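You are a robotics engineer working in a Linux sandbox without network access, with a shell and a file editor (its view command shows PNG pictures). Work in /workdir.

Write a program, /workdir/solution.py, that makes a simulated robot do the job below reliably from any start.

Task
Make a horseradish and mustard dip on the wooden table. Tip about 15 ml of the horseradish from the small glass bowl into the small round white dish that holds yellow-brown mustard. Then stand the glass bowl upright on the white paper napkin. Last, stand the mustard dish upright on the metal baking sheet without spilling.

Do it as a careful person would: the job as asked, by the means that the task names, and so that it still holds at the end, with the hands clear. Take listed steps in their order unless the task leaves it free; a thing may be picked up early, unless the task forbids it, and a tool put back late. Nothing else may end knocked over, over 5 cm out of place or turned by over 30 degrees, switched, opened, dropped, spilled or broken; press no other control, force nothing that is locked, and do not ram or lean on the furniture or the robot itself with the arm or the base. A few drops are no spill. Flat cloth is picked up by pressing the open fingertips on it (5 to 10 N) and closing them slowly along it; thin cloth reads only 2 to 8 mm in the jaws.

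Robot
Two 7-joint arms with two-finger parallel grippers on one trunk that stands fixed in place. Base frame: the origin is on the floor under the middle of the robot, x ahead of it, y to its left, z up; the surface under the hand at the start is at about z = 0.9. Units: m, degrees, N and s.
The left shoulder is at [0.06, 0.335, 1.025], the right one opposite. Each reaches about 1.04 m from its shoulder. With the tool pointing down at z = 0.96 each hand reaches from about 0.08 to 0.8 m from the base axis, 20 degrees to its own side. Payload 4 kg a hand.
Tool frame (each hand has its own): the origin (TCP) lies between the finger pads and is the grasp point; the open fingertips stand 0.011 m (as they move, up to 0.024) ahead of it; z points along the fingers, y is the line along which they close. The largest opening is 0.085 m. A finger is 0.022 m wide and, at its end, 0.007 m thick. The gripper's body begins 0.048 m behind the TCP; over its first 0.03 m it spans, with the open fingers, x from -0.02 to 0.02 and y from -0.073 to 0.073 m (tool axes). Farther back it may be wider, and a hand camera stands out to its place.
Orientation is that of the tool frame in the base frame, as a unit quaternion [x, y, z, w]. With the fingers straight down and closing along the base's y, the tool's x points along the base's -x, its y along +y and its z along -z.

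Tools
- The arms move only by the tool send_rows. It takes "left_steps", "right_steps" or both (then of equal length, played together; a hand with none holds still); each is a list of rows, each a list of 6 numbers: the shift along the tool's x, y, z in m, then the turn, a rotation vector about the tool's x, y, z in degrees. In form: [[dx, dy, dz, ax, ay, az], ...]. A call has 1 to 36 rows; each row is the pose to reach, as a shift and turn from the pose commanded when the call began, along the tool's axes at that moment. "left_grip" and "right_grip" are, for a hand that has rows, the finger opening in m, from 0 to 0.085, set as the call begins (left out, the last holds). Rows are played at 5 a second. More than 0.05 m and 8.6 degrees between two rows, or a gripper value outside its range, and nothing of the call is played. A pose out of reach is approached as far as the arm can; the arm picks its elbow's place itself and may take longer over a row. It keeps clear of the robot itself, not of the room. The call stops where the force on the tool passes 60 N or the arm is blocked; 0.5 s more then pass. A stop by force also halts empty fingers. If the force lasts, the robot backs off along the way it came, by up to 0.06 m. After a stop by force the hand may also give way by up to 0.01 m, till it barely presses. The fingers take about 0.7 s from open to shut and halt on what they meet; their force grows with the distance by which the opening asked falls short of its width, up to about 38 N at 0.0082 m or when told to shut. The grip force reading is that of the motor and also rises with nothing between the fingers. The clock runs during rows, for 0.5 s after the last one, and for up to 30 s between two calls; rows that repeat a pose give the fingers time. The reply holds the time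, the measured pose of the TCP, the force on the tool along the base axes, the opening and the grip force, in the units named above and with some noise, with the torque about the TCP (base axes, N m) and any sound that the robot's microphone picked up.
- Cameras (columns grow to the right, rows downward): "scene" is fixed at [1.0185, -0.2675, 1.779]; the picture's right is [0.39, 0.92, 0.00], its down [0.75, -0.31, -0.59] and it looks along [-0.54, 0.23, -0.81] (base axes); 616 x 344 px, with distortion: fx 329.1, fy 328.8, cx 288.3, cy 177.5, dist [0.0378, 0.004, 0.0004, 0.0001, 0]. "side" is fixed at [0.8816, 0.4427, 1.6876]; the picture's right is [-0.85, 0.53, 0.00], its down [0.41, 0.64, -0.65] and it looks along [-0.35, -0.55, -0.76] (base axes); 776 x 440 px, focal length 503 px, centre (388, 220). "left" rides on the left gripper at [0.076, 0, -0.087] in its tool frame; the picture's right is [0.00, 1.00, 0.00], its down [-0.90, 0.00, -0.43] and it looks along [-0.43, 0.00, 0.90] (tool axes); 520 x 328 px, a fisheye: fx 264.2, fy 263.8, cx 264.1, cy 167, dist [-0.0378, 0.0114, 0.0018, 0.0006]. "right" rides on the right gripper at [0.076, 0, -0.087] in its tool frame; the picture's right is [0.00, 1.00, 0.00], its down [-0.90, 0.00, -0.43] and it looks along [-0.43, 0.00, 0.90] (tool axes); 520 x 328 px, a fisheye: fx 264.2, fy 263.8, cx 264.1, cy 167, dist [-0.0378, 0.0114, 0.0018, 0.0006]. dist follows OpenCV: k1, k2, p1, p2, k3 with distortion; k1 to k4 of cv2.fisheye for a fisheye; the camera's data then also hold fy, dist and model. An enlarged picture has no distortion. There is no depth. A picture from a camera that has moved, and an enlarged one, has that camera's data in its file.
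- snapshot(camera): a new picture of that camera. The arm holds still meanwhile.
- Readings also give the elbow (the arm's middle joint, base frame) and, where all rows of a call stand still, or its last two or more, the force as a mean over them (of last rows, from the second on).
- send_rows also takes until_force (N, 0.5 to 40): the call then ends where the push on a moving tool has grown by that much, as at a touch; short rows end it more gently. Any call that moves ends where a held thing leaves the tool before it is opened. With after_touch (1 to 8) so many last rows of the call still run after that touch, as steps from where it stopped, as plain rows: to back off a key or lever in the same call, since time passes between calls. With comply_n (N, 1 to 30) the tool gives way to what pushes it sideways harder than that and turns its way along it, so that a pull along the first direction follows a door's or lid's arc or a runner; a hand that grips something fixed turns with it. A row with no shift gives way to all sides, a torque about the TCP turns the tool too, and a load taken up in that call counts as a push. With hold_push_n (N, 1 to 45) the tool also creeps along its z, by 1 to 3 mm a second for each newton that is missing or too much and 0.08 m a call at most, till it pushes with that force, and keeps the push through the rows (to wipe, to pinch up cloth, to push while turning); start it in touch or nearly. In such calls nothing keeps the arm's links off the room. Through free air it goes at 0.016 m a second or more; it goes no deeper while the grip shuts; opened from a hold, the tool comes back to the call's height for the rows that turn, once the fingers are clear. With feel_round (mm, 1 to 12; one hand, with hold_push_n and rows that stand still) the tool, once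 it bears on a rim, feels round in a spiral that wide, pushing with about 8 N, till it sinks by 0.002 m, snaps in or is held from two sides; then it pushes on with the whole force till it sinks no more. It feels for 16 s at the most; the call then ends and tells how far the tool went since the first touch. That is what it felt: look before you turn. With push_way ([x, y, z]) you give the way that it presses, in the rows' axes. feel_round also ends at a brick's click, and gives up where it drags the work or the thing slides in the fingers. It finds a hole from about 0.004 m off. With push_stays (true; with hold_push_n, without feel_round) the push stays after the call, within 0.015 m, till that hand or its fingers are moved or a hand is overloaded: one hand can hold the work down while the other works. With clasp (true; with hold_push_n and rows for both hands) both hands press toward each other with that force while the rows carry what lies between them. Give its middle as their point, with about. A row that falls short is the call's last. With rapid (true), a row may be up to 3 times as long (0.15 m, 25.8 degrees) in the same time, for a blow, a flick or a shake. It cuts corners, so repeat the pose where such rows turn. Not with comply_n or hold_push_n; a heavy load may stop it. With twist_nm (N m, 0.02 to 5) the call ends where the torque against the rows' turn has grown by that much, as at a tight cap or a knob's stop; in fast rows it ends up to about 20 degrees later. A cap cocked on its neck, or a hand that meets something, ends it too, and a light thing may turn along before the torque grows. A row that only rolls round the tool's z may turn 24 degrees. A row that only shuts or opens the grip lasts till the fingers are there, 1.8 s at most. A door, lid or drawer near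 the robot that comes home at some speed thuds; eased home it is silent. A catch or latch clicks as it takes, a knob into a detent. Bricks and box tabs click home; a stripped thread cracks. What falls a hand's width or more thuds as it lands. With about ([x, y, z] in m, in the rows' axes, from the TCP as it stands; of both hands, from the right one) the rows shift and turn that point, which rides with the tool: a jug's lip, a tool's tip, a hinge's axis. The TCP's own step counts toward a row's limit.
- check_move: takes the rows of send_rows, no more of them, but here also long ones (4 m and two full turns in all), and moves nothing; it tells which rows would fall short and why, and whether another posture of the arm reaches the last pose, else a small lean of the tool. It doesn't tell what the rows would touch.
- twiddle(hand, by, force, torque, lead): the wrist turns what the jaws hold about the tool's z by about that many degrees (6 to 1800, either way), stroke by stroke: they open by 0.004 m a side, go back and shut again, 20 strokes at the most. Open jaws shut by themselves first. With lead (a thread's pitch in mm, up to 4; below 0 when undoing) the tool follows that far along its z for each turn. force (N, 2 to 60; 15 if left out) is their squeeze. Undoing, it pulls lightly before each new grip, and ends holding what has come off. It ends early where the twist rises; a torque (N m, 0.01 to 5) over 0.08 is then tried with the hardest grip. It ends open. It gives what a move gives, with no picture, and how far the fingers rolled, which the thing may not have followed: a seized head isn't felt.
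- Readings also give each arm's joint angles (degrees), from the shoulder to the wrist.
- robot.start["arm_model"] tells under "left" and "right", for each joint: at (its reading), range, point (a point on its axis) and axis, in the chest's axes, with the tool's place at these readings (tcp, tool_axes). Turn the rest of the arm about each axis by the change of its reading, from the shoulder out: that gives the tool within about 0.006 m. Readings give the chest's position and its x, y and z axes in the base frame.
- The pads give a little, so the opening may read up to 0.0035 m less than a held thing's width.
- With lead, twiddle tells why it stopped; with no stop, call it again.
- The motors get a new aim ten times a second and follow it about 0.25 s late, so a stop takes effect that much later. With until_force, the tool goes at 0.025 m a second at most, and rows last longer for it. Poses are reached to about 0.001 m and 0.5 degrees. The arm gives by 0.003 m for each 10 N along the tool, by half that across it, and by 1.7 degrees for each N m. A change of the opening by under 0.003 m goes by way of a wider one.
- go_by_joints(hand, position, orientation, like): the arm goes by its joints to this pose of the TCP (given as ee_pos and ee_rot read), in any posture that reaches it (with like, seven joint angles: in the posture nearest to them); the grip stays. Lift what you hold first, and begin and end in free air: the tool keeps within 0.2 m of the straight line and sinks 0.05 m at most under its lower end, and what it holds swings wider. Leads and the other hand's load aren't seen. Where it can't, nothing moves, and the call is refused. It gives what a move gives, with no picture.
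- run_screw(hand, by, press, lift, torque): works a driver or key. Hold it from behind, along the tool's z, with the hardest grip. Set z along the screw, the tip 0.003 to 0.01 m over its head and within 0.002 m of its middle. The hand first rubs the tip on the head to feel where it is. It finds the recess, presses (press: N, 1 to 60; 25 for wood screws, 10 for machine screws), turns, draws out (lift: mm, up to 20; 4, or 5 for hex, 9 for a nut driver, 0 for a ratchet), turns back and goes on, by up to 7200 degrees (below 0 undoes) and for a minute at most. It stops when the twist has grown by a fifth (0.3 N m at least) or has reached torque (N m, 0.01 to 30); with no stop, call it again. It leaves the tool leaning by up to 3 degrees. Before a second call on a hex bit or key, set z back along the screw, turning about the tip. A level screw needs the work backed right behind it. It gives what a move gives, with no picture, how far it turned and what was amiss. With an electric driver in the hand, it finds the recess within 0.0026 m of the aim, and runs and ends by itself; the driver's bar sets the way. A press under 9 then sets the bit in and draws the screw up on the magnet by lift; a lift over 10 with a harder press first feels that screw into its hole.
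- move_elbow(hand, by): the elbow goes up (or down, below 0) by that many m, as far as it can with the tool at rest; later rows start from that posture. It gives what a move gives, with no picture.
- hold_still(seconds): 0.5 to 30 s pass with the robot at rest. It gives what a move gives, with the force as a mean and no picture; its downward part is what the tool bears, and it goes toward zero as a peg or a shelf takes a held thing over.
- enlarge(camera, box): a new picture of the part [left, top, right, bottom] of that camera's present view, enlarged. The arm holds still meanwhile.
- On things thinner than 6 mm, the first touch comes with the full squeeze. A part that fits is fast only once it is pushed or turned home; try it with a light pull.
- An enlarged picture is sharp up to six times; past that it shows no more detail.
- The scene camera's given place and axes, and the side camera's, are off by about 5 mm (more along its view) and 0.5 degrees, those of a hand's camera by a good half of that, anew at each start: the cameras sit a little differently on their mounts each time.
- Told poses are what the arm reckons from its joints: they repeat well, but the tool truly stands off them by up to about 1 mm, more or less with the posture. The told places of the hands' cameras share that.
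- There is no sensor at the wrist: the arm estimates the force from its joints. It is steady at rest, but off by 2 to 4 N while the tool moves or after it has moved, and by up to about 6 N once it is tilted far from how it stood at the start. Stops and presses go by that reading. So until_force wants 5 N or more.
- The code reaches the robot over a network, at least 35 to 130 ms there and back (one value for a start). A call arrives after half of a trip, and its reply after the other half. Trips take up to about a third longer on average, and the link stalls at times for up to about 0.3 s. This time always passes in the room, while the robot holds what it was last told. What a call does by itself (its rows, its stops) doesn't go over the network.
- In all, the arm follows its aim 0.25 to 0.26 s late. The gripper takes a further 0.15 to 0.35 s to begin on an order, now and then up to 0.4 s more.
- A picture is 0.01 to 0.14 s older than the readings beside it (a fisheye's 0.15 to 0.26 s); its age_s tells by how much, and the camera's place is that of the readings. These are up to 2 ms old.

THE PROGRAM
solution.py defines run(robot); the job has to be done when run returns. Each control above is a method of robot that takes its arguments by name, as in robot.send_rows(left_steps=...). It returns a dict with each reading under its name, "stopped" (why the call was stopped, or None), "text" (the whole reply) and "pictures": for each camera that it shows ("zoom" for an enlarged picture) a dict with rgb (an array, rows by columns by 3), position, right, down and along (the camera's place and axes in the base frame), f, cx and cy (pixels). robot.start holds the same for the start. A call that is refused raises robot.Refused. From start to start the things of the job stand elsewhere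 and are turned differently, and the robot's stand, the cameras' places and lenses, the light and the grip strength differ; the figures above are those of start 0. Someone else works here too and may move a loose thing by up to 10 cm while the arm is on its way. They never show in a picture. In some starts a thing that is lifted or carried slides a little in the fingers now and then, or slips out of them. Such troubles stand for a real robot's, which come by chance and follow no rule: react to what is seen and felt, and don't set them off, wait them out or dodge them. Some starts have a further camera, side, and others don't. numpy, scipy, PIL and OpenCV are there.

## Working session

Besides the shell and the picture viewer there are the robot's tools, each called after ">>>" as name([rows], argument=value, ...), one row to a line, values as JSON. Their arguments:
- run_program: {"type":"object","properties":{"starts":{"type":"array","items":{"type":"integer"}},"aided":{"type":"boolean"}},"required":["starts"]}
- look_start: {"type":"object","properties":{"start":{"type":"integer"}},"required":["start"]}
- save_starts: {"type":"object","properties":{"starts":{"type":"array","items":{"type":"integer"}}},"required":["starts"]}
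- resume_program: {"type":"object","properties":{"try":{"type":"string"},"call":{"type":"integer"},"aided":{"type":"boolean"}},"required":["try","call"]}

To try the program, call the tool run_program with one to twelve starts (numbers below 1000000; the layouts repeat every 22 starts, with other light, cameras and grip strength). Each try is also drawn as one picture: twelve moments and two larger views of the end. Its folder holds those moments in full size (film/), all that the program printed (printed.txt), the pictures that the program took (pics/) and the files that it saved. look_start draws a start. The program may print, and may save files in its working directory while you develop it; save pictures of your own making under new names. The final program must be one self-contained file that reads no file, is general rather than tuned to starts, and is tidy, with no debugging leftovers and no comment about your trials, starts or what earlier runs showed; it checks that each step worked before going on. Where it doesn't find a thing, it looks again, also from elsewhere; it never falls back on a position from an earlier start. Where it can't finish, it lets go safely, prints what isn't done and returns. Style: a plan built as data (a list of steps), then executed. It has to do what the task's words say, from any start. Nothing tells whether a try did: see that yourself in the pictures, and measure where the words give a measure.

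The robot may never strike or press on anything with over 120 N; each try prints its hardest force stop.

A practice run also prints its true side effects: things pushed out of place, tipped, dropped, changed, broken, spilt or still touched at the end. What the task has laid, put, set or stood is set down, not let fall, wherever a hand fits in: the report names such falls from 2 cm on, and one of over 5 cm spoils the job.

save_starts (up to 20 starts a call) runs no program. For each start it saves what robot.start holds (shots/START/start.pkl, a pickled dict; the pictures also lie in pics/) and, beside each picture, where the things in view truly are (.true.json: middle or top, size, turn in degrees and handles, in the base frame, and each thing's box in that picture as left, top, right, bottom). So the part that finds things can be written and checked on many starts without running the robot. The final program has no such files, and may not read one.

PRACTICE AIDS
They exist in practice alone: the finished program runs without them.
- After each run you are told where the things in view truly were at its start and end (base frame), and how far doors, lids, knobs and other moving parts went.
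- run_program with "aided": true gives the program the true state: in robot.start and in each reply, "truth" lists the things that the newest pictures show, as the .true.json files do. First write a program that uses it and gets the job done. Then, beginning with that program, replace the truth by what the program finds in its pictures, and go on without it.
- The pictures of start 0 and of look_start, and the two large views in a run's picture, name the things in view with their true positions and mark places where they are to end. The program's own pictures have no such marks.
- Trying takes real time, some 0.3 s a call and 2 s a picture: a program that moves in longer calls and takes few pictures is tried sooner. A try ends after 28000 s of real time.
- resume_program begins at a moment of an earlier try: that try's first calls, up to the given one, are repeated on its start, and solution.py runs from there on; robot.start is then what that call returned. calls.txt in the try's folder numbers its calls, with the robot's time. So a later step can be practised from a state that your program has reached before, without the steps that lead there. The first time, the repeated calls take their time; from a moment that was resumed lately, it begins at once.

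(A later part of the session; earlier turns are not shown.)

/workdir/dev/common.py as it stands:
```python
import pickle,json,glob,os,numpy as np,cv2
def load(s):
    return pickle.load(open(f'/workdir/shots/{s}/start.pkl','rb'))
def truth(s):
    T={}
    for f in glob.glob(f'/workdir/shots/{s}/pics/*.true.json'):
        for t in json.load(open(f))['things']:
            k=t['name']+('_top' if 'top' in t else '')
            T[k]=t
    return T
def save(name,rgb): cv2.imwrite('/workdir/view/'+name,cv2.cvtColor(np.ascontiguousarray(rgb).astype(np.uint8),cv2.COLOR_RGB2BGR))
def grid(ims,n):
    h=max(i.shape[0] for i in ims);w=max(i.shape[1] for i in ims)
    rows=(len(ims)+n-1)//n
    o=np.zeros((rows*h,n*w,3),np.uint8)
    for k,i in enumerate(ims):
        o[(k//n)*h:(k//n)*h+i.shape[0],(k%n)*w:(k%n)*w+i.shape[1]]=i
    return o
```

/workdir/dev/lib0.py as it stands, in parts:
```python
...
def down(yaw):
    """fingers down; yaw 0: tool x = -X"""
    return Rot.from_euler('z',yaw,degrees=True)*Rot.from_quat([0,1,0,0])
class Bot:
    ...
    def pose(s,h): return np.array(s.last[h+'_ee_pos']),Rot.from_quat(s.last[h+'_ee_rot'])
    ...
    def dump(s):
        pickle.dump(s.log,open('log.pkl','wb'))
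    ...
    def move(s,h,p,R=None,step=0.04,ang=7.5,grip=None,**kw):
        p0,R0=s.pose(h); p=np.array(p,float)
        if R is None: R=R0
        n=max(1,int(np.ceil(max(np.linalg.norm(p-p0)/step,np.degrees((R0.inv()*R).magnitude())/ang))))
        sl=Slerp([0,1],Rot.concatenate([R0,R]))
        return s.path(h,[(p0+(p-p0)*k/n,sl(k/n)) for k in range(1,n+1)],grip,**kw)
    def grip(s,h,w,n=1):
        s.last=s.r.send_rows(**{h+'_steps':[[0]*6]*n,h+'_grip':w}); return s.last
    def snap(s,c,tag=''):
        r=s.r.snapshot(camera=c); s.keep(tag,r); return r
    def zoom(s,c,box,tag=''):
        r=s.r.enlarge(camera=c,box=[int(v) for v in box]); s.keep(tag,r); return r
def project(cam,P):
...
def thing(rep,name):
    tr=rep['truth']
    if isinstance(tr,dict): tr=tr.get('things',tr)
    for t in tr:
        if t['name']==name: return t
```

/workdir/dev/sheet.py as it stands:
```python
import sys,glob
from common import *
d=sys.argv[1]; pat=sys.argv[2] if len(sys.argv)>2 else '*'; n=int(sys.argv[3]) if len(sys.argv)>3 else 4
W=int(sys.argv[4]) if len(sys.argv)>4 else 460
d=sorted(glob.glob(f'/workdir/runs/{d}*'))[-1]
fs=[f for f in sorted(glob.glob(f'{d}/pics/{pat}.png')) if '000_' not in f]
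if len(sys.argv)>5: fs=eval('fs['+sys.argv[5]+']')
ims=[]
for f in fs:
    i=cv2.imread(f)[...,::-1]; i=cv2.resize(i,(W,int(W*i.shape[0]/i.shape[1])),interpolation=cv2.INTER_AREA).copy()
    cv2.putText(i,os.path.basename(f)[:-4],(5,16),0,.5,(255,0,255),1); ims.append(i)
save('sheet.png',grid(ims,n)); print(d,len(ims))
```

```bash
cd /workdir/dev; grep -v "mustard dish" ../runs/004_start0/printed.txt | cut -c1-220 | head -30; python3 sheet.py 004 '*' 6 320
```

```text
 5.1 [0.5099, -0.061, 1.0562] F [-1.4, 1.7, -1.4] w 0.026 0.1 q [36.0, 42.9, -13.8, 42.4, 9.4, 95.4, 44.9] el [0.294, 0.1672, 1.334]
 7.1 [0.5115, -0.0587, 0.9554] F [-0.9, 0.3, 1.9] w 0.026 0.2 q [34.4, 44.1, -14.0, 58.7, 9.8, 78.1, 43.6] el [0.304, 0.17, 1.3279]
grip 8.5 [0.5137, -0.059, 0.9597] F [0.1, 0.8, 2.8] w 0.0064 37.2 q [34.7, 43.8, -13.7, 58.4, 10.2, 78.3, 43.2] el [0.3019, 0.1691, 1.3289]
grip 9.8 [0.5136, -0.059, 0.9597] F [-0.2, 0.9, 3.3] w 0.0064 36.7 q [34.7, 43.8, -13.7, 58.4, 10.2, 78.2, 43.2] el [0.3019, 0.1691, 1.3289]
    {'name': 'small glass bowl', 'centre': [0.553, -0.059, 0.924], 'size': [0.09, 0.09, 0.046], 'yaw': 132.0, 'tilt': 4, 'foot_top_z': [0.897, 0.951]}
lift 11.4 [0.5099, -0.0607, 1.0223] F [-0.2, 1.0, -4.2] w 0.0048 35.2 q [35.3, 43.8, -14.1, 46.9, 9.2, 91.1, 44.3] el [0.3, 0.1672, 1.33]
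    {'name': 'small glass bowl', 'centre': [0.546, -0.06, 0.98], 'size': [0.09, 0.09, 0.046], 'yaw': 127.0, 'tilt': 13, 'foot_top_z': [0.944, 1.016]}
 15.6 [0.358, -0.0726, 1.008] F [-1.4, -3.4, -2.2] w 0.0048 35.8 q [17.4, 18.2, -29.1, 102.8, -18.8, 41.5, 58.5] el [0.1849, 0.2979, 1.425]
40 17.5 [0.3573, -0.067, 1.0047] F [-1.0, 0.4, 0.1] w 0.0048 35.8 q [2.7, 19.3, -39.4, 111.3, -35.8, 32.8, 79.3] el [0.195, 0.3302, 1.423]
    {'name': 'small glass bowl', 'centre': [0.394, -0.094, 0.973], 'size': [0.09, 0.09, 0.046], 'yaw': 131.0, 'tilt': 41, 'foot_top_z': [0.914, 1.031]}
50 19.7 [0.3577, -0.0592, 1.0004] F [0.0, -0.1, -2.9] w 0.0048 35.3 q [-17.2, 28.9, -59.9, 119.2, -47.9, 21.7, 98.7] el [0.2468, 0.3969, 1.396]
    {'name': 'small glass bowl', 'centre': [0.395, -0.091, 0.973], 'size': [0.09, 0.09, 0.046], 'yaw': 135.0, 'tilt': 51, 'foot_top_z': [0.909, 1.037]}
60 21.8 [0.3575, -0.0524, 0.9958] F [-1.5, 0.2, -0.9] w 0.0048 35.5 q [-27.8, 46.9, -75.9, 125.5, -52.8, 6.9, 114.4] el [0.3231, 0.4801, 1.317]
    {'name': 'small glass bowl', 'centre': [0.395, -0.088, 0.975], 'size': [0.09, 0.09, 0.046], 'yaw': 140.0, 'tilt': 60, 'foot_top_z': [0.908, 1.041]}
70 23.9 [0.3584, -0.0441, 0.9909] F [0.2, -3.1, -1.8] w 0.0048 36.0 q [-32.4, 68.8, -84.8, 129.8, -46.5, -4.7, 121.6] el [0.383, 0.548, 1.1829]
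    {'name': 'small glass bowl', 'centre': [0.395, -0.083, 0.976], 'size': [0.09, 0.09, 0.046], 'yaw': 147.0, 'tilt': 71, 'foot_top_z': [0.909, 1.044]}
80 26.1 [0.3576, -0.0366, 0.9876] F [-0.7, -1.4, 0.0] w 0.0048 35.8 q [-34.9, 86.0, -87.4, 132.5, -37.7, -9.3, 125.5] el [0.3973, 0.5789, 1.06]
    {'name': 'small glass bowl', 'centre': [0.395, -0.078, 0.98], 'size': [0.09, 0.09, 0.046], 'yaw': 157.0, 'tilt': 80, 'foot_top_z': [0.913, 1.046]}
90 28.2 [0.3563, -0.0301, 0.9863] F [-2.5, -1.0, 0.0] w 0.0048 35.5 q [-37.5, 99.1, -86.1, 132.3, -29.9, -5.9, 130.2] el [0.3841, 0.592, 0.9639]
    {'name': 'small glass bowl', 'centre': [0.393, -0.072, 0.986], 'size': [0.09, 0.09, 0.046], 'yaw': 167.0, 'tilt': 89, 'foot_top_z': [0.922, 1.049]}
STOP stopped in row 2 (left hand): the arm was blocked (upper arm on something outside); the commanded pose is now the measured one
100 29.2 [0.3553, -0.0292, 0.9859] F [-1.5, -1.2, -0.1] w 0.0048 35.2 q [-37.6, 99.0, -85.7, 132.0, -29.4, -4.8, 130.5] el [0.3829, 0.5931, 0.9651]
    {'name': 'small glass bowl', 'centre': [0.392, -0.071, 0.986], 'size': [0.09, 0.09, 0.046], 'yaw': 167.0, 'tilt': 89, 'foot_top_z': [0.923, 1.049]}
Traceback (most recent call last):
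  File "solution.py", line 84, in run
    b.path(h,[at(t) for t in range(100,-1,-5)]); brief(b,h); print(b.last['text'])
/workdir/runs/004_start0 25
```

View /workdir/view/sheet.png

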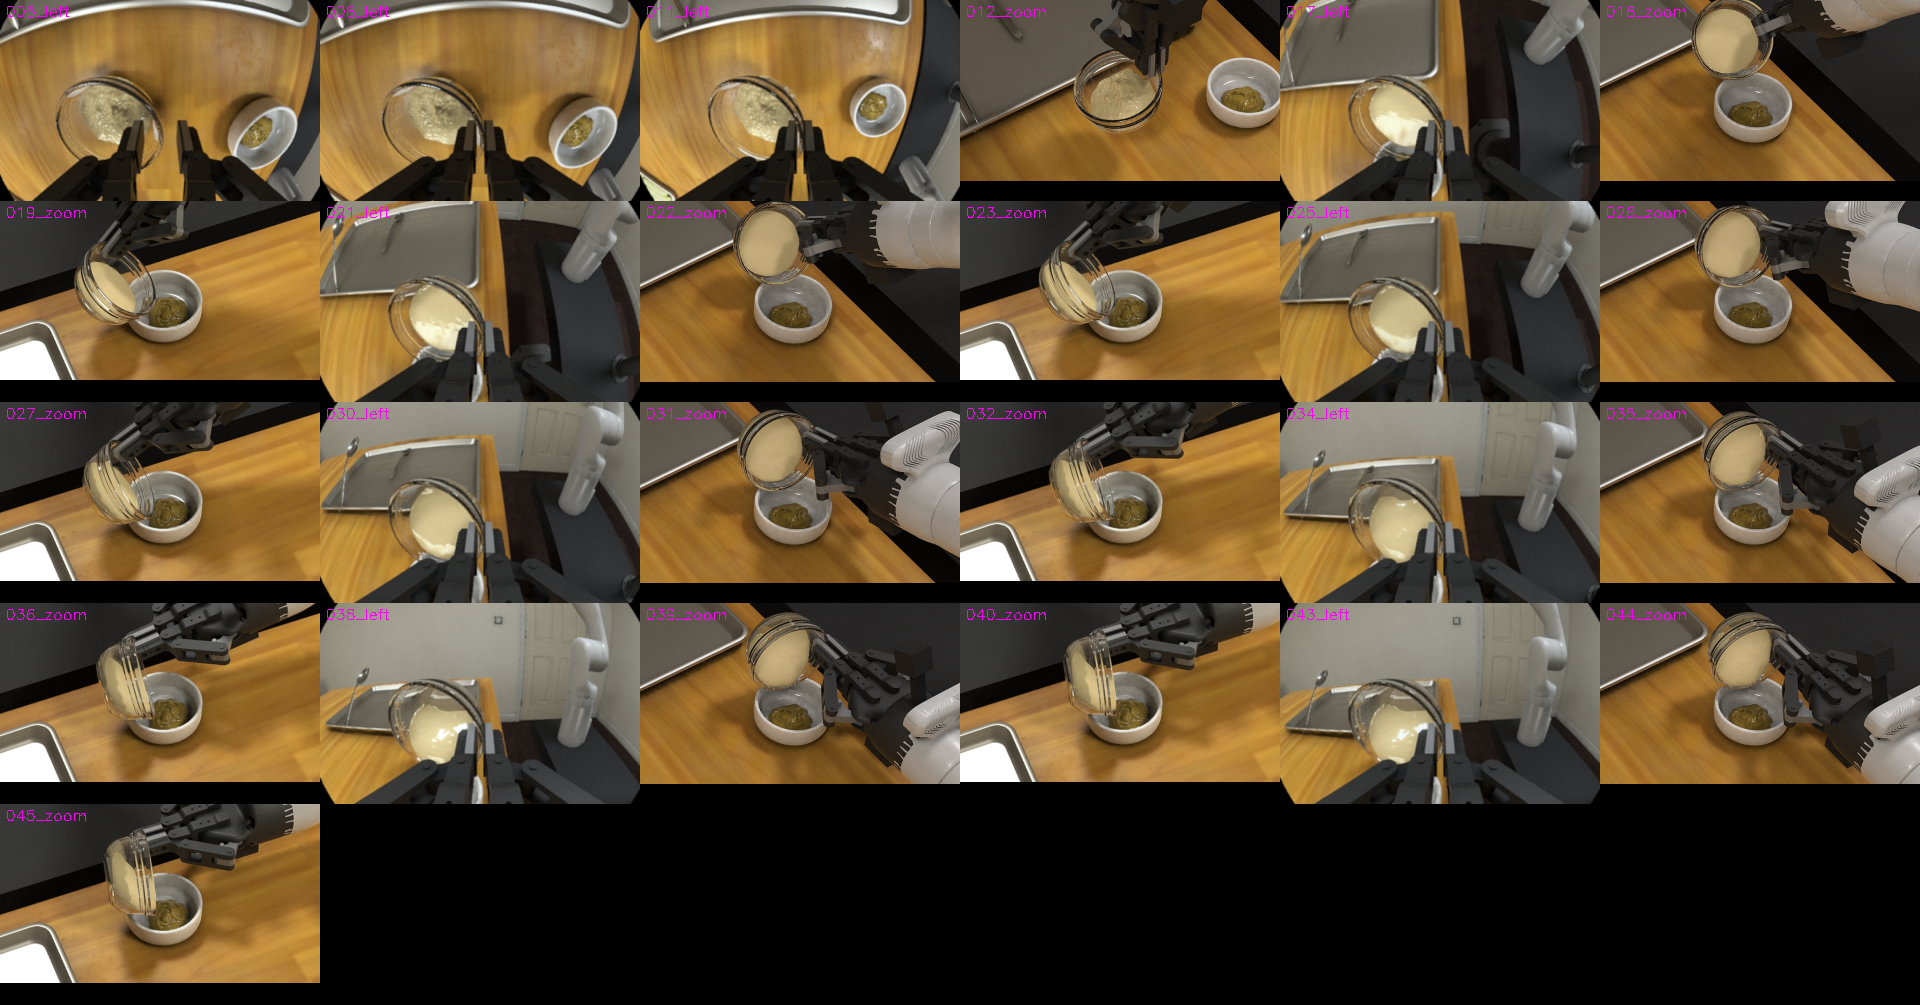

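```bash
cd /workdir/dev; python3 sheet.py 004 '*' 3 620 '-12:'
```

```text
/workdir/runs/004_start0 12
```

View /workdir/view/sheet.png

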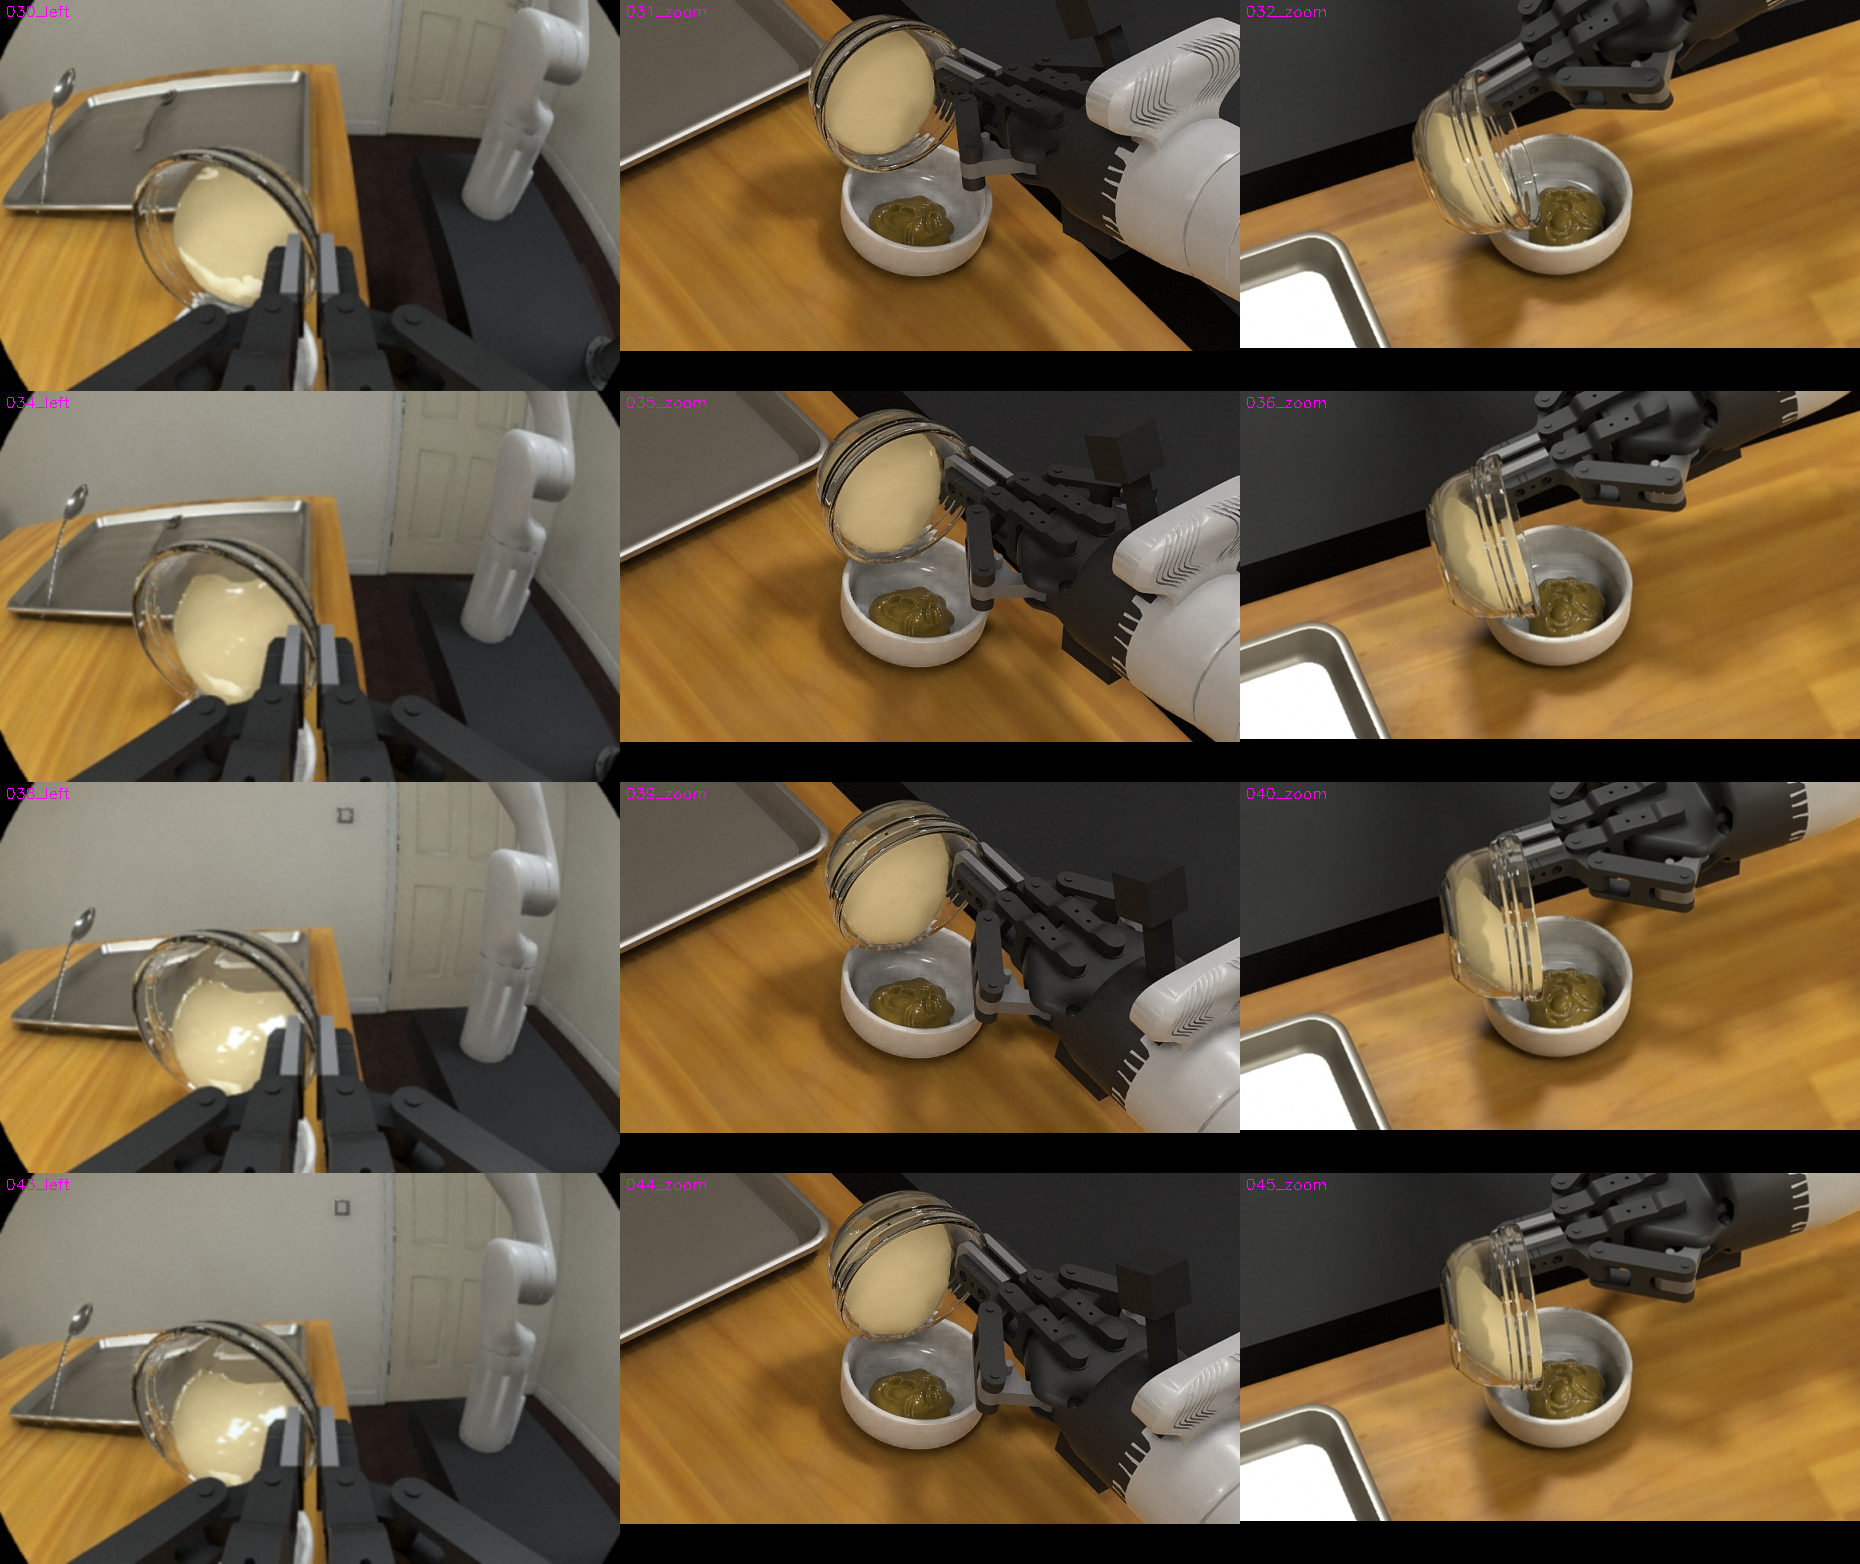

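```bash
cd /workdir/dev; cat > kin.py <<'E'
import numpy as np
from scipy.spatial.transform import Rotation as Rot, Slerp
def rod(a,t):
    K=np.array([[0,-a[2],a[1]],[a[2],0,-a[0]],[-a[1],a[0],0]])
    return np.eye(3)+np.sin(t)*K+(1-np.cos(t))*K@K
class Kin:
    def __init__(s,start,h):
        m=start['arm_model'][h]; c=np.array(start['chest position'])
        s.q0=np.radians(m['at']); s.P=np.array(m['point'])+c; s.A=np.array(m['axis']); s.A/=np.linalg.norm(s.A,axis=1)[:,None]
        s.tcp=np.array(m['tcp'])+c; s.R=Rot.from_matrix(np.array(m['tool_axes']).T).as_matrix(); s.lim=np.radians(m['range'])
    def fk(s,q):
        R=np.eye(3);t=np.zeros(3);P=[];A=[]
        for i in range(7):
            p=R@s.P[i]+t;a=R@s.A[i];P.append(p);A.append(a)
            Q=rod(a,q[i]-s.q0[i]);R=Q@R;t=Q@(t-p)+p
        return R@s.tcp+t,R@s.R,np.array(P),np.array(A)
    def jac(s,q):
        p,R,P,A=s.fk(q)
        return p,R,np.vstack([np.cross(A,p-P).T,A.T])
    def step(s,q,p,R,W=None,it=4):
        W=np.ones(7) if W is None else W
        for _ in range(it):
            p0,R0,J=s.jac(q); e=np.r_[p-p0,Rot.from_matrix(R@R0.T).as_rotvec()]
            Jw=J/W
            q=q+Jw.T@np.linalg.solve(J@Jw.T+1e-6*np.eye(6),e)
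        return q
E
cat > t1.py <<'E'
from common import *; from kin import *
np.set_printoptions(precision=1,suppress=True,linewidth=150)
K=Kin(load(0),'left')
Q=np.array([[3.0,17.6,-34.2,70.9,9.9,94.3,144.8],[36.0,42.9,-13.8,42.4,9.4,95.4,44.9],[34.4,44.1,-14.0,58.7,9.8,78.1,43.6],[35.3,43.8,-14.1,46.9,9.2,91.1,44.3],[17.4,18.2,-29.1,102.8,-18.8,41.5,58.5],[2.7,19.3,-39.4,111.3,-35.8,32.8,79.3],[-17.2,28.9,-59.9,119.2,-47.9,21.7,98.7],[-27.8,46.9,-75.9,125.5,-52.8,6.9,114.4],[-32.4,68.8,-84.8,129.8,-46.5,-4.7,121.6],[-34.9,86.0,-87.4,132.5,-37.7,-9.3,125.5],[-37.5,99.1,-86.1,132.3,-29.9,-5.9,130.2]])
for a,b in zip(Q,Q[1:]):
    q=np.radians(a);p0,R0,_,_=K.fk(q);p1,R1,P,_=K.fk(np.radians(b))
    sl=Slerp([0,1],Rot.from_matrix([R0,R1]))
    for t in np.linspace(0,1,20)[1:]: q=K.step(q,p0+(p1-p0)*t,sl(t).as_matrix())
    _,_,J=K.jac(np.radians(b)); n=np.linalg.svd(J)[2][-1]; n*=np.sign(n[0])
    print(b,np.degrees(q),'null',(n*10),(p1*1000).round())
E
python3 t1.py
```

```text
[ 36.   42.9 -13.8  42.4   9.4  95.4  44.9] [ 36.1  42.9 -13.6  42.4   9.2  95.4  45. ] null [ 2.6 -0.7  7.7  0.2 -5.3 -0.4  2.5] [ 509.  -60. 1056.]
[ 34.4  44.1 -14.   58.7   9.8  78.1  43.6] [ 34.4  44.1 -13.9  58.7   9.7  78.1  43.6] null [ 3.1 -0.8  7.3  0.2 -5.2 -0.5  3.1] [511. -59. 956.]
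[ 35.3  43.8 -14.1  46.9   9.2  91.1  44.3] [ 35.3  43.8 -14.   46.9   9.1  91.1  44.3] null [ 2.8 -0.7  7.6  0.2 -5.2 -0.4  2.7] [ 510.  -60. 1022.]
[ 17.4  18.2 -29.1 102.8 -18.8  41.5  58.5] [ 16.4  18.4 -30.5 102.8 -18.   41.3  57.8] null [ 5.  -1.1  6.8  0.2 -4.   0.8  3.5] [ 357.  -73. 1008.]
[  2.7  19.3 -39.4 111.3 -35.8  32.8  79.3] [  2.7  19.3 -39.4 111.3 -35.8  32.8  79.3] null [ 4.5 -1.4  6.3  0.1 -4.5  1.6  3.9] [ 358.  -67. 1005.]
[-17.2  28.9 -59.9 119.2 -47.9  21.7  98.7] [-14.7  26.8 -55.4 119.3 -53.5  24.2 103.7] null [ 2.2 -2.1  4.2  0.1 -6.1  2.3  5.5] [ 357.  -59. 1000.]
[-27.8  46.9 -75.9 125.5 -52.8   6.9 114.4] [-27.8  47.  -76.  125.5 -52.3   6.8 113.9] null [ 0.3 -1.   1.2  0.  -7.1  1.1  6.8] [357. -53. 996.]
[-32.4  68.8 -84.8 129.8 -46.5  -4.7 121.6] [-32.4  68.8 -84.8 129.8 -46.7  -4.7 121.8] null [ 0.  -0.7  0.6 -0.   7.   0.7 -7.1] [358. -44. 991.]
[-34.9  86.  -87.4 132.5 -37.7  -9.3 125.5] [-34.9  86.1 -87.5 132.5 -38.4  -9.4 126.2] null [ 0.   1.1 -1.   0.  -6.8 -1.   7.1] [357. -37. 988.]
[-37.5  99.1 -86.1 132.3 -29.9  -5.9 130.2] [-37.5  99.2 -86.2 132.3 -30.7  -6.  131. ] null [ 0.  -0.6  0.6 -0.   7.   0.5 -7.1] [357. -29. 986.]
```

```bash
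cd /workdir/dev; cat > lib1.py <<'E'
def rod(a,t):
    K=np.zeros(a.shape[:-1]+(3,3)); K[...,0,1],K[...,0,2],K[...,1,2]=-a[...,2],a[...,1],-a[...,0]; K=K-np.swapaxes(K,-1,-2)
    t=t[...,None,None]
    return np.eye(3)+np.sin(t)*K+(1-np.cos(t))*K@K
class Kin:
    def __init__(s,start,h):
        m=start['arm_model'][h]; c=np.array(start['chest position'])
        s.q0=np.radians(m['at']); s.P=np.array(m['point'])+c; s.A=np.array(m['axis']); s.A/=np.linalg.norm(s.A,axis=1)[:,None]
        s.tcp=np.array(m['tcp'])+c; s.R=Rot.from_matrix(np.array(m['tool_axes']).T).as_matrix(); s.lim=np.radians(m['range'])
    def fk(s,q):
        n=len(q); R=np.tile(np.eye(3),(n,1,1)); t=np.zeros((n,3)); P=[];A=[]
        for i in range(7):
            p=R@s.P[i]+t;a=R@s.A[i];P.append(p);A.append(a)
            Q=rod(a,q[:,i]-s.q0[i]);R=Q@R;t=(Q@(t-p)[...,None])[...,0]+p
        return R@s.tcp+t,R@s.R,np.stack(P,1),np.stack(A,1)
    def follow(s,q,ps,Rs):
        """ps (N,T,3)"""
        Q=[];E=[];PP=[]
        for k in range(ps.shape[1]):
            for it in range(3):
                p,R,P,A=s.fk(q); d=Rs[:,k]@np.swapaxes(R,1,2)
                e=np.c_[ps[:,k]-p,0.5*np.stack([d[:,2,1]-d[:,1,2],d[:,0,2]-d[:,2,0],d[:,1,0]-d[:,0,1]],1)]
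                Jt=np.concatenate([np.cross(A,p[:,None]-P),A],2)
                dq=(Jt@np.linalg.solve(np.swapaxes(Jt,1,2)@Jt+1e-5*np.eye(6),e[...,None]))[...,0]
                q=q+np.clip(dq*(0.5 if it==0 else 1),-.3,.3)
            p,R,P,A=s.fk(q); Q.append(q);E.append(np.linalg.norm(ps[:,k]-p,axis=1));PP.append(P)
        return np.stack(Q,1),np.stack(E,1),np.stack(PP,1)
def rz(a): return Rot.from_euler('z',a,degrees=True)
def pinch(side,wall,beta,r,depth):
    """tool pose in the vessel frame (origin rim centre)"""
    R=down(0)*Rot.from_euler('x',side*wall,degrees=True)*Rot.from_euler('y',beta,degrees=True)
    corner=np.array([0,side*(r-depth*np.tan(np.radians(wall))),-depth])
    return corner-R.apply([-0.011*np.sign(beta),0,0.0235]),R
PROF=[(0,0),(0.003,0.012),(0.009,0.03),(0.02,0.046)]
def pour_frame(D,yaw,th,gap=0.012,back=0.008):
    """vessel pose; lip at vessel -x"""
    t=np.radians(th); dz=max(hh*np.cos(t)-d*np.sin(t) for d,hh in PROF)
    Rv=rz(yaw)*Rot.from_euler('y',-th,degrees=True)
    lip=np.array([D[0],D[1],0.931+gap+dz])+rz(yaw).apply([back,0,0])
    return lip-Rv.apply([-0.044,0,0]),Rv
def tool(v,g): return v[0]+v[1].apply(g[0]),v[1]*g[1]
def lerp(a,b,n):
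    sl=Slerp([0,1],Rot.concatenate([a[1],b[1]])); return [(a[0]+(b[0]-a[0])*k/n,sl(k/n)) for k in range(1,n+1)]
def search(start,h,q,pose,B,D,beta=50,top=125):
    K=Kin(start,h); C=[];paths=[]
    for side in (1,-1):
        g=pinch(side,13,beta,0.043,0.015)
        for yaw in range(-30,330,15):
            for dy in range(-90,91,30):
                v=(np.array([B[0],B[1],0.946]),rz(yaw)); G=tool(v,g)
                sg=1 if h=='left' else -1
                y=yaw*sg; v=(v[0],rz(y)); G=tool(v,g)
                path=[(pose[0]+(G[0]+[0,0,.15]-pose[0])*k/20,rz(y*k/20)*pose[1]) for k in range(1,21)]
                path+=lerp(path[-1],(G[0]+[0,0,.1],G[1]),8)+[(G[0]+[0,0,.05],G[1]),G,(G[0]+[0,0,.05],G[1])]
                path+=lerp(path[-1],tool(pour_frame(D,y,0),g),8)
                path+=[tool(pour_frame(D,y+dy*min(1,th/70),th),g) for th in range(5,top+1,5)]
                C.append((side,y,dy));paths.append(path)
    ps=np.array([[p for p,R in x] for x in paths]);Rs=np.array([Rot.concatenate([R for p,R in x]).as_matrix() for x in paths])
    Q,E,P=K.follow(np.tile(np.radians(q),(len(C),1)),ps,Rs)
    mar=np.degrees(np.minimum(Q-K.lim[:,0],K.lim[:,1]-Q)).min((1,2)); j6=np.degrees(np.abs(Q[:,:,5])).min(1); el=P[:,:,3,2].min(1)
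    sc=np.minimum(np.minimum(mar/20,j6/35),(el-1.05)/0.2)-E.max(1)*100
    o=np.argsort(-sc)
    for i in o[:8]: print(C[i],'%.2f mar %.0f j6 %.0f el %.2f'%(sc[i],mar[i],j6[i],el[i]),np.degrees(Q[i,30]).round(),np.degrees(Q[i,-1]).round())
    return C[o[0]]
E
cat lib0.py lib1.py > libx.py; cat > t2.py <<'E'
from common import *; from libx import *
import time
for s in (0,2,12,11):
    st=load(s);T=truth(s);t=time.time();print(s,T['small glass bowl']['centre'],T['mustard dish']['centre'])
    search(st,'left',st['left_joint angles'],(np.array(st['left_ee_pos']),Rot.from_quat(st['left_ee_rot'])),T['small glass bowl']['centre'],T['mustard dish']['centre']);print(time.time()-t)
E
python3 t2.py
```

```text
0 [0.554, -0.06, 0.923] [0.398, -0.035, 0.915]
(-1, 210, 30) 0.69 mar 14 j6 46 el 1.34 [  80.   36.   30.   91.   43.   52. -119.] [ 13.  41.  11. 111. -71.  90. -33.]
(-1, 225, 0) 0.68 mar 14 j6 60 el 1.31 [  79.   44.   30.   75.   33.   69. -121.] [ 13.  47.   8.  93. -61.  99. -39.]
(-1, 225, 30) 0.68 mar 14 j6 46 el 1.31 [  79.   44.   30.   75.   33.   69. -121.] [ 15.  36.  14. 128. -85.  84. -24.]
(-1, 195, 30) 0.65 mar 13 j6 28 el 1.31 [  80.   29.   32.  103.   55.   34. -118.] [ 15.  48.  12.  94. -63. 101. -38.]
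(-1, 195, 60) 0.65 mar 13 j6 28 el 1.34 [  80.   29.   32.  103.   55.   34. -118.] [ 17.  36.  17. 128. -86.  86. -24.]
(-1, 240, 0) 0.65 mar 13 j6 55 el 1.26 [  75.   54.   31.   55.   25.   88. -122.] [ 12.  41.  10. 111. -71.  90. -33.]
(1, 75, -60) 0.65 mar 13 j6 37 el 1.32 [-11.  41. -44.  90. -31.  45. 110.] [ 73.  40. -24. 122.  83.  92.  26.]
(1, 60, -30) 0.64 mar 13 j6 54 el 1.29 [ -8.  48. -42.  75. -23.  64. 114.] [ 76.  45. -18. 105.  71.  97.  33.]
0.9528558254241943
2 [0.383, 0.275, 0.923] [0.374, -0.083, 0.915]
(-1, 105, -90) 0.91 mar 20 j6 54 el 1.23 [ -8.  26.  31. 109. -51.  90. 130.] [108.  60.  41.  76.  38.  77.  53.]
(-1, 90, -90) 0.73 mar 15 j6 56 el 1.26 [ -7.  31.  26.  99. -46.  97. 132.] [119.  55.  48.  96.  45.  57.  48.]
(-1, 90, -60) 0.63 mar 15 j6 68 el 1.18 [ -7.  31.  26.  99. -46.  97. 132.] [99. 68. 43. 54. 29. 95. 60.]
(-1, 120, -90) 0.51 mar 10 j6 38 el 1.19 [ -7.  20.  38. 120. -56.  84. 128.] [97. 67. 37. 54. 34. 97. 58.]
(1, 210, 30) 0.49 mar 10 j6 60 el 1.22 [  63.   13.    5.  126.   56.   66. -118.] [ -3.  63. -43.  75. -35.  75. -54.]
(-1, 75, -60) 0.41 mar 8 j6 73 el 1.22 [ -5.  35.  22.  90. -41. 103. 135.] [111.  62.  47.  76.  33.  74.  57.]
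(-1, 75, -90) 0.41 mar 8 j6 32 el 1.25 [ -5.  35.  22.  90. -41. 103. 135.] [132.  57.  63. 114.  56.  32.  39.]
(-1, 120, 90) 0.37 mar 8 j6 17 el 1.27 [ -7.  20.  38. 120. -56.  84. 128.] [ 23.  54.  11.  77. -61. 109. -44.]
0.9851832389831543
12 [0.577, -0.1, 0.923] [0.764, -0.013, 0.915]
(-1, 180, 90) -10.95 mar -12 j6 3 el 1.12 [ 88.  36.  57. 104.  -0.  10. -56.] [  2.  58.   0.  67. -83.  73. -65.]
(-1, 225, -30) -13.77 mar -66 j6 93 el 1.01 [  41.   86.   59.  -60.  -15.  141. -107.] [ 29.  58.  45.  10. -39.  98. -47.]
(-1, 150, 30) -14.48 mar -22 j6 1 el 1.12 [ 15.  28. -25. 106. -63.  -5.  57.] [ 27.  60.  43.   9. -33.  99. -13.]
(1, 120, -90) -15.01 mar -112 j6 26 el 0.85 [  29.  108.   14. -107.  -25.  123.    2.] [ 82.  78.  81.  80.  -9.  26. 115.]
(-1, 195, 60) -15.21 mar -4 j6 20 el 1.16 [ 94.  44.  61.  95.   8.  27. -80.] [  2.  72.   5.  35. -78.  93. -80.]
(-1, 210, 0) -15.58 mar -84 j6 93 el 0.98 [ 35.  90.  54. -78. -13. 140. -96.] [ 26.  61.  40.   9. -43.  99. -59.]
(1, 90, -90) -15.91 mar -105 j6 30 el 0.89 [ 11.  32. -18.  96. -60.  36. 118.] [   1.  109.   56. -103.   -2.   95.  134.]
(-1, 210, 60) -16.21 mar -84 j6 70 el 0.98 [ 35.  90.  54. -78. -13. 140. -96.] [  4.  58.   4.  67. -86.  75. -65.]
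0.9570238590240479
11 [0.524, 0.427, 0.923] [0.552, 0.27, 0.915]
(-1, 150, 90) 0.37 mar 7 j6 17 el 1.19 [ 88. -48. 104. 107.  -3.  38.  58.] [135. -68. 135.  62. -21. 104. -68.]
(-1, 225, 60) -0.01 mar 1 j6 0 el 1.33 [ 78.  24.  98. 139.  44.  -7. -87.] [-11.  43.  37. 117. -80. 103. -27.]
(-1, 225, 30) -0.11 mar -2 j6 0 el 1.26 [ 78.  24.  98. 139.  44.  -7. -87.] [-13.  55.  30.  82. -66. 119. -35.]
(-1, 165, 90) -0.15 mar -2 j6 0 el 1.26 [ 81. -40. 103. 119. -13.  21.  56.] [-13.  55.  30.  82. -66. 119. -35.]
(1, 75, -90) -0.17 mar -3 j6 45 el 1.02 [107. -69.  94.  74.  17.  93. 108.] [104. -92.  78. 148. 144.  54. 121.]
(1, 195, 60) -0.19 mar -4 j6 26 el 1.08 [ 144.  -10.  131.  135.  103.   35. -109.] [145. -83. 107.  36.   1. 112. -71.]
(-1, 225, 90) -0.20 mar -4 j6 0 el 1.35 [ 78.  24.  98. 139.  44.  -7. -87.] [   5.   39.   47.  149. -109.  100.  -19.]
(1, 195, 90) -0.24 mar -5 j6 26 el 1.12 [ 144.  -10.  131.  135.  103.   35. -109.] [117. -78. 102.  81.  -1.  66. -78.]
0.9757814407348633
```

```bash
cd /workdir; cat > dev/lib2.py <<'E'
def brief(b,h,tag=''):
    r=b.last; print(tag,r['time_s'],r[h+'_ee_pos'],'F',r[h+'_ft_force'],'w',r[h+'_width'],r[h+'_grasp_force'],'q',r[h+'_joint angles'],'el',r[h+'_elbow'][2])
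def tr(r):
    for n in ('small glass bowl',): print('   ',thing(r,n))
    for t in r['truth']:
        if t['name'] not in ('small glass bowl','mustard dish','paper napkin','baking sheet','teaspoon','spoon'): print('   ',t)
E
cat dev/lib0.py dev/lib1.py dev/lib2.py > solution.py; cat >> solution.py <<'E'
def run(robot):
    b=Bot(robot); h='left'
    B=np.array(thing(robot.start,'small glass bowl')['centre']); D=np.array(thing(robot.start,'mustard dish')['centre'])
    b.move('right',[0.45,-0.45,1.2],down(-30))
    side,y,dy=-1,225,0
    g=pinch(side,13,50,0.043,0.015); v=(np.array([B[0],B[1],0.946]),rz(y)); G=tool(v,g); pose=b.pose(h)
    path=[(pose[0]+(G[0]+[0,0,.15]-pose[0])*k/30,rz(y*k/30)*pose[1]) for k in range(1,31)]
    path+=lerp(path[-1],(G[0]+[0,0,.06],G[1]),8)
    b.path(h,path,grip=0.024); brief(b,h); b.snap(h,'pre')
    b.move(h,*G,step=0.015); brief(b,h); b.move(h,*G); brief(b,h)
    b.snap(h,'at'); b.grip(h,0.0); brief(b,h,'grip'); tr(b.snap(h,'grip'))
    b.move(h,G[0]+[0,0,0.05],G[1],step=0.015); brief(b,h,'lift'); tr(b.snap(h,'lift'))
    cam=robot.start['pictures']['side']
    at=lambda th: tool(pour_frame(D,y+dy*min(1,th/70),th),g)
    b.move(h,*at(0),step=0.02)
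    b.path(h,[at(t) for t in range(5,81,5)]); brief(b,h)
    u=project(cam,D+[0,0,0.03]); cs=robot.start['pictures']['scene']; w=project(cs,D+[0,0,0.03])
    for th in range(85,121,5):
        b.path(h,[at(th)]); brief(b,h,th)
        tr(b.snap(h,th)); 
        b.last=robot.hold_still(seconds=4)
        b.snap(h,th); b.zoom('side',[u[0]-60,u[1]-40,u[0]+60,u[1]+40],th); b.zoom('scene',[w[0]-45,w[1]-30,w[0]+45,w[1]+30],th)
    b.path(h,[at(t) for t in range(115,-1,-5)]); brief(b,h); print(b.last['text'])
    b.move(h,G[0]+[0,0,0.05],G[1],step=0.02); b.snap(h,'back'); b.move(h,*G,step=0.01); brief(b,h); b.grip(h,0.026); b.move(h,G[0]+[0,0,0.1],G[1],step=0.02)
    for P in (B,D):
        R=down(y); b.move(h,np.array([P[0],P[1],1.04])-R.apply([0.03,0,0]),R); r=b.snap(h,'top'); tr(r)
        u=project(r['pictures']['left'],P)
        r=b.zoom('left',[u[0]-80,max(0,u[1]-70),u[0]+80,u[1]+70],'topz')
    b.dump()
E
```

```text
(no output)
```

>>> run_program(starts=[0], aided=true)

```text
start 0: the program ran to its end; ended at 83 s after 73 calls; force stops 0; side effects: none; picture: runs/005_start0/film.png
truly, at the start (base frame, m): small glass bowl middle [0.554, -0.06, 0.923], turned 130.0 degrees; mustard dish middle [0.398, -0.035, 0.915], turned 109.0 degrees; paper napkin middle [0.658, 0.218, 0.901], its own corners [[0.569, 0.25, 0.9], [0.65, 0.124, 0.9], [0.65, 0.124, 0.901], [0.569, 0.25, 0.901]], 54% lying open; baking sheet top [0.555, -0.287, 0.904], turned 1.0 degrees; baking sheet middle [0.555, -0.287, 0.909], turned 1.0 degrees; teaspoon middle [0.562, -0.322, 0.911], turned -89.0 degrees; spoon middle [0.667, -0.238, 0.952], turned -88.0 degrees
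truly, at the end (base frame, m): small glass bowl middle [0.556, -0.061, 0.923], turned 127.0 degrees; mustard dish middle [0.398, -0.035, 0.915], turned 109.0 degrees; paper napkin middle [0.658, 0.218, 0.901], its own corners [[0.569, 0.25, 0.9], [0.65, 0.124, 0.9], [0.65, 0.124, 0.901], [0.569, 0.25, 0.901]], 54% lying open; baking sheet top [0.556, -0.287, 0.904], turned 1.0 degrees; baking sheet middle [0.556, -0.287, 0.909], turned 1.0 degrees; teaspoon middle [0.562, -0.322, 0.911], turned -89.0 degrees; spoon middle [0.671, -0.236, 0.955], turned -88.0 degrees
991], 'size': [0.09, 0.09, 0.046], 'yaw': 139.0, 'tilt': 97, 'foot_top_z': [0.937, 1.044]}
105 44.9 [0.376, 0.0072, 0.9944] F [-4.2, 1.1, -0.5] w 0.004 34.0 q [19.9, 33.6, 8.9, 96.5, -53.4, 84.8, -47.9] el 1.3752
    {'name': 'small glass bowl', 'centre': [0.385, -0.05, 0.993], 'size': [0.09, 0.09, 0.046], 'yaw': 140.0, 'tilt': 102, 'foot_top_z': [0.938, 1.047]}
110 50.4 [0.3792, 0.0087, 0.9915] F [-4.3, -0.1, -3.2] w 0.004 34.7 q [17.0, 37.1, 7.7, 95.8, -55.7, 88.1, -45.3] el 1.3601
    {'name': 'small glass bowl', 'centre': [0.388, -0.048, 0.993], 'size': [0.09, 0.09, 0.046], 'yaw': 141.0, 'tilt': 108, 'foot_top_z': [0.938, 1.049]}
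115 56.2 [0.3824, 0.0123, 0.9896] F [-1.3, -1.1, -1.2] w 0.004 33.9 q [14.8, 40.4, 6.7, 94.8, -57.0, 91.2, -43.8] el 1.345
    {'name': 'small glass bowl', 'centre': [0.392, -0.045, 0.994], 'size': [0.09, 0.09, 0.046], 'yaw': 141.0, 'tilt': 112, 'foot_top_z': [0.938, 1.049]}
120 61.9 [0.385, 0.0159, 0.9864] F [-3.3, 0.1, -0.6] w 0.004 34.3 q [12.3, 43.8, 5.5, 94.6, -58.8, 94.0, -41.6] el 1.328
    {'name': 'small glass bowl', 'centre': [0.395, -0.041, 0.994], 'size': [0.09, 0.09, 0.046], 'yaw': 142.0, 'tilt': 118, 'foot_top_z': [0.939, 1.049]}
 72.0 [0.3214, -0.0482, 0.9972] F [-1.2, -1.8, -2.2] w 0.004 34.3 q [96.9, 38.1, 23.0, 86.5, 34.0, 80.6, -139.6] el 1.3548
time_s: 72.0
left_ee_pos: [0.3214, -0.0482, 0.9972]
left_ee_rot: [0.813, 0.387, 0.429, -0.065]
left_ft_force: [-1.2, -1.8, -2.2]
left_torque: [0.43, 0.11, 0.19]
left_width: 0.004
left_grasp_force: 34.3
left_joint angles: [96.9, 38.1, 23.0, 86.5, 34.0, 80.6, -139.6]
left_elbow: [0.034, 0.07, 1.3548]
right_ee_pos: [0.4499, -0.4503, 1.1998]
right_ee_rot: [0.258, 0.966, -0.001, -0.001]
right_ft_force: [0.6, -0.1, -0.9]
right_torque: [0.04, 0.17, 0.03]
right_width: 0.0851
right_grasp_force: 0.0
right_joint angles: [-49.0, 20.8, -53.5, 60.3, 17.4, 106.3, 152.4]
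right_elbow: [0.1489, -0.4441, 1.42]
left joints allow a turn about the tool's z of: [340.0, 0.0]
chest position: [-0.0001, 0.0001, 1.0249]
chest axes: [[1.0, 0.0, 0.0], [0.0, 1.0, 0.0], [0.0, 0.0, 1.0]]
 76.1 [0.5143, -0.0355, 0.9572] F [-2.8, 0.4, 5.1] w 0.004 34.0 q [76.6, 46.7, 25.5, 78.2, 36.4, 65.8, -127.2] el 1.3111
    {'name': 'small glass bowl', 'centre': [0.556, -0.061, 0.923], 'size': [0.09, 0.09, 0.046], 'yaw': 127.0, 'tilt': 0, 'foot_top_z': [0.9, 0.946]}
    {'name': 'small glass bowl', 'centre': [0.556, -0.061, 0.923], 'size': [0.09, 0.09, 0.046], 'yaw': 127.0, 'tilt': 0, 'foot_top_z': [0.9, 0.946]}
```

```bash
cd /workdir/dev; cut -c1-200 ../runs/005_start0/printed.txt | head -20; python3 sheet.py 005 '*' 4 460 '4:36'; cp ../view/sheet.png ../view/sheet2.png;  python3 sheet.py 005 '*' 4 460 '36:'
```

```text
 10.7 [0.5154, -0.0351, 1.0139] F [-0.6, 0.9, -0.2] w 0.024 0.2 q [78.6, 43.3, 30.1, 74.5, 33.4, 69.9, -119.7] el 1.3289
 12.1 [0.5139, -0.0363, 0.9534] F [0.3, -0.3, 1.6] w 0.024 0.1 q [79.0, 47.7, 30.0, 78.5, 33.2, 64.0, -125.0] el 1.306
 12.8 [0.514, -0.0363, 0.9538] F [0.0, 0.0, -0.1] w 0.024 0.1 q [79.0, 47.6, 29.9, 78.5, 33.1, 64.0, -124.9] el 1.3058
grip 14.2 [0.5142, -0.0354, 0.9538] F [-0.3, -0.6, 0.0] w 0.0055 36.2 q [78.9, 47.6, 29.9, 78.6, 33.1, 63.9, -124.8] el 1.3058
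    {'name': 'small glass bowl', 'centre': [0.552, -0.061, 0.924], 'size': [0.09, 0.09, 0.046], 'yaw': 128.0, 'tilt': 3, 'foot_top_z': [0.898, 0.95]}
lift 15.7 [0.5149, -0.0365, 1.0043] F [-0.7, -3.0, -3.4] w 0.0055 36.1 q [79.0, 44.1, 30.3, 75.3, 33.4, 68.9, -120.4] el 1.325
    {'name': 'small glass bowl', 'centre': [0.553, -0.062, 0.975], 'size': [0.09, 0.09, 0.046], 'yaw': 127.0, 'tilt': 4, 'foot_top_z': [0.948, 1.002]}
 22.0 [0.3599, -0.0102, 0.9986] F [-2.8, 0.4, -3.4] w 0.004 34.6 q [37.6, 21.0, 12.7, 98.3, -38.0, 68.1, -65.8] el 1.417
85 22.8 [0.3619, -0.0072, 0.998] F [-1.3, -0.5, -3.5] w 0.004 34.3 q [33.4, 22.7, 12.0, 98.9, -42.6, 70.7, -60.7] el 1.412
    {'name': 'small glass bowl', 'centre': [0.372, -0.063, 0.985], 'size': [0.09, 0.09, 0.046], 'yaw': 136.0, 'tilt': 83, 'foot_top_z': [0.931, 1.04]}
90 28.3 [0.3663, -0.0036, 0.998] F [-4.0, 1.6, -1.8] w 0.004 34.5 q [29.7, 25.3, 11.5, 97.9, -45.7, 74.7, -57.3] el 1.405
    {'name': 'small glass bowl', 'centre': [0.376, -0.06, 0.988], 'size': [0.09, 0.09, 0.046], 'yaw': 137.0, 'tilt': 88, 'foot_top_z': [0.936, 1.04]}
95 33.8 [0.3692, 0.0005, 0.9973] F [-2.8, 0.5, -2.1] w 0.004 34.3 q [26.2, 27.7, 10.8, 97.6, -48.5, 78.0, -54.0] el 1.3971
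    {'name': 'small glass bowl', 'centre': [0.378, -0.056, 0.99], 'size': [0.09, 0.09, 0.046], 'yaw': 138.0, 'tilt': 92, 'foot_top_z': [0.938, 1.042]}
100 39.4 [0.3731, 0.0023, 0.9957] F [-2.2, 0.6, -1.3] w 0.004 34.8 q [23.1, 30.5, 9.9, 97.0, -51.2, 81.2, -50.9] el 1.387
    {'name': 'small glass bowl', 'centre': [0.382, -0.054, 0.991], 'size': [0.09, 0.09, 0.046], 'yaw': 139.0, 'tilt': 97, 'foot_top_z': [0.937, 1.044]}
105 44.9 [0.376, 0.0072, 0.9944] F [-4.2, 1.1, -0.5] w 0.004 34.0 q [19.9, 33.6, 8.9, 96.5, -53.4, 84.8, -47.9] el 1.3752
    {'name': 'small glass bowl', 'centre': [0.385, -0.05, 0.993], 'size': [0.09, 0.09, 0.046], 'yaw': 140.0, 'tilt': 102, 'foot_top_z': [0.938, 1.047]}
110 50.4 [0.3792, 0.0087, 0.9915] F [-4.3, -0.1, -3.2] w 0.004 34.7 q [17.0, 37.1, 7.7, 95.8, -55.7, 88.1, -45.3] el 1.3601
    {'name': 'small glass bowl', 'centre': [0.388, -0.048, 0.993], 'size': [0.09, 0.09, 0.046], 'yaw': 141.0, 'tilt': 108, 'foot_top_z': [0.938, 1.049]}
/workdir/runs/005_start0 32
/workdir/runs/005_start0 5
```

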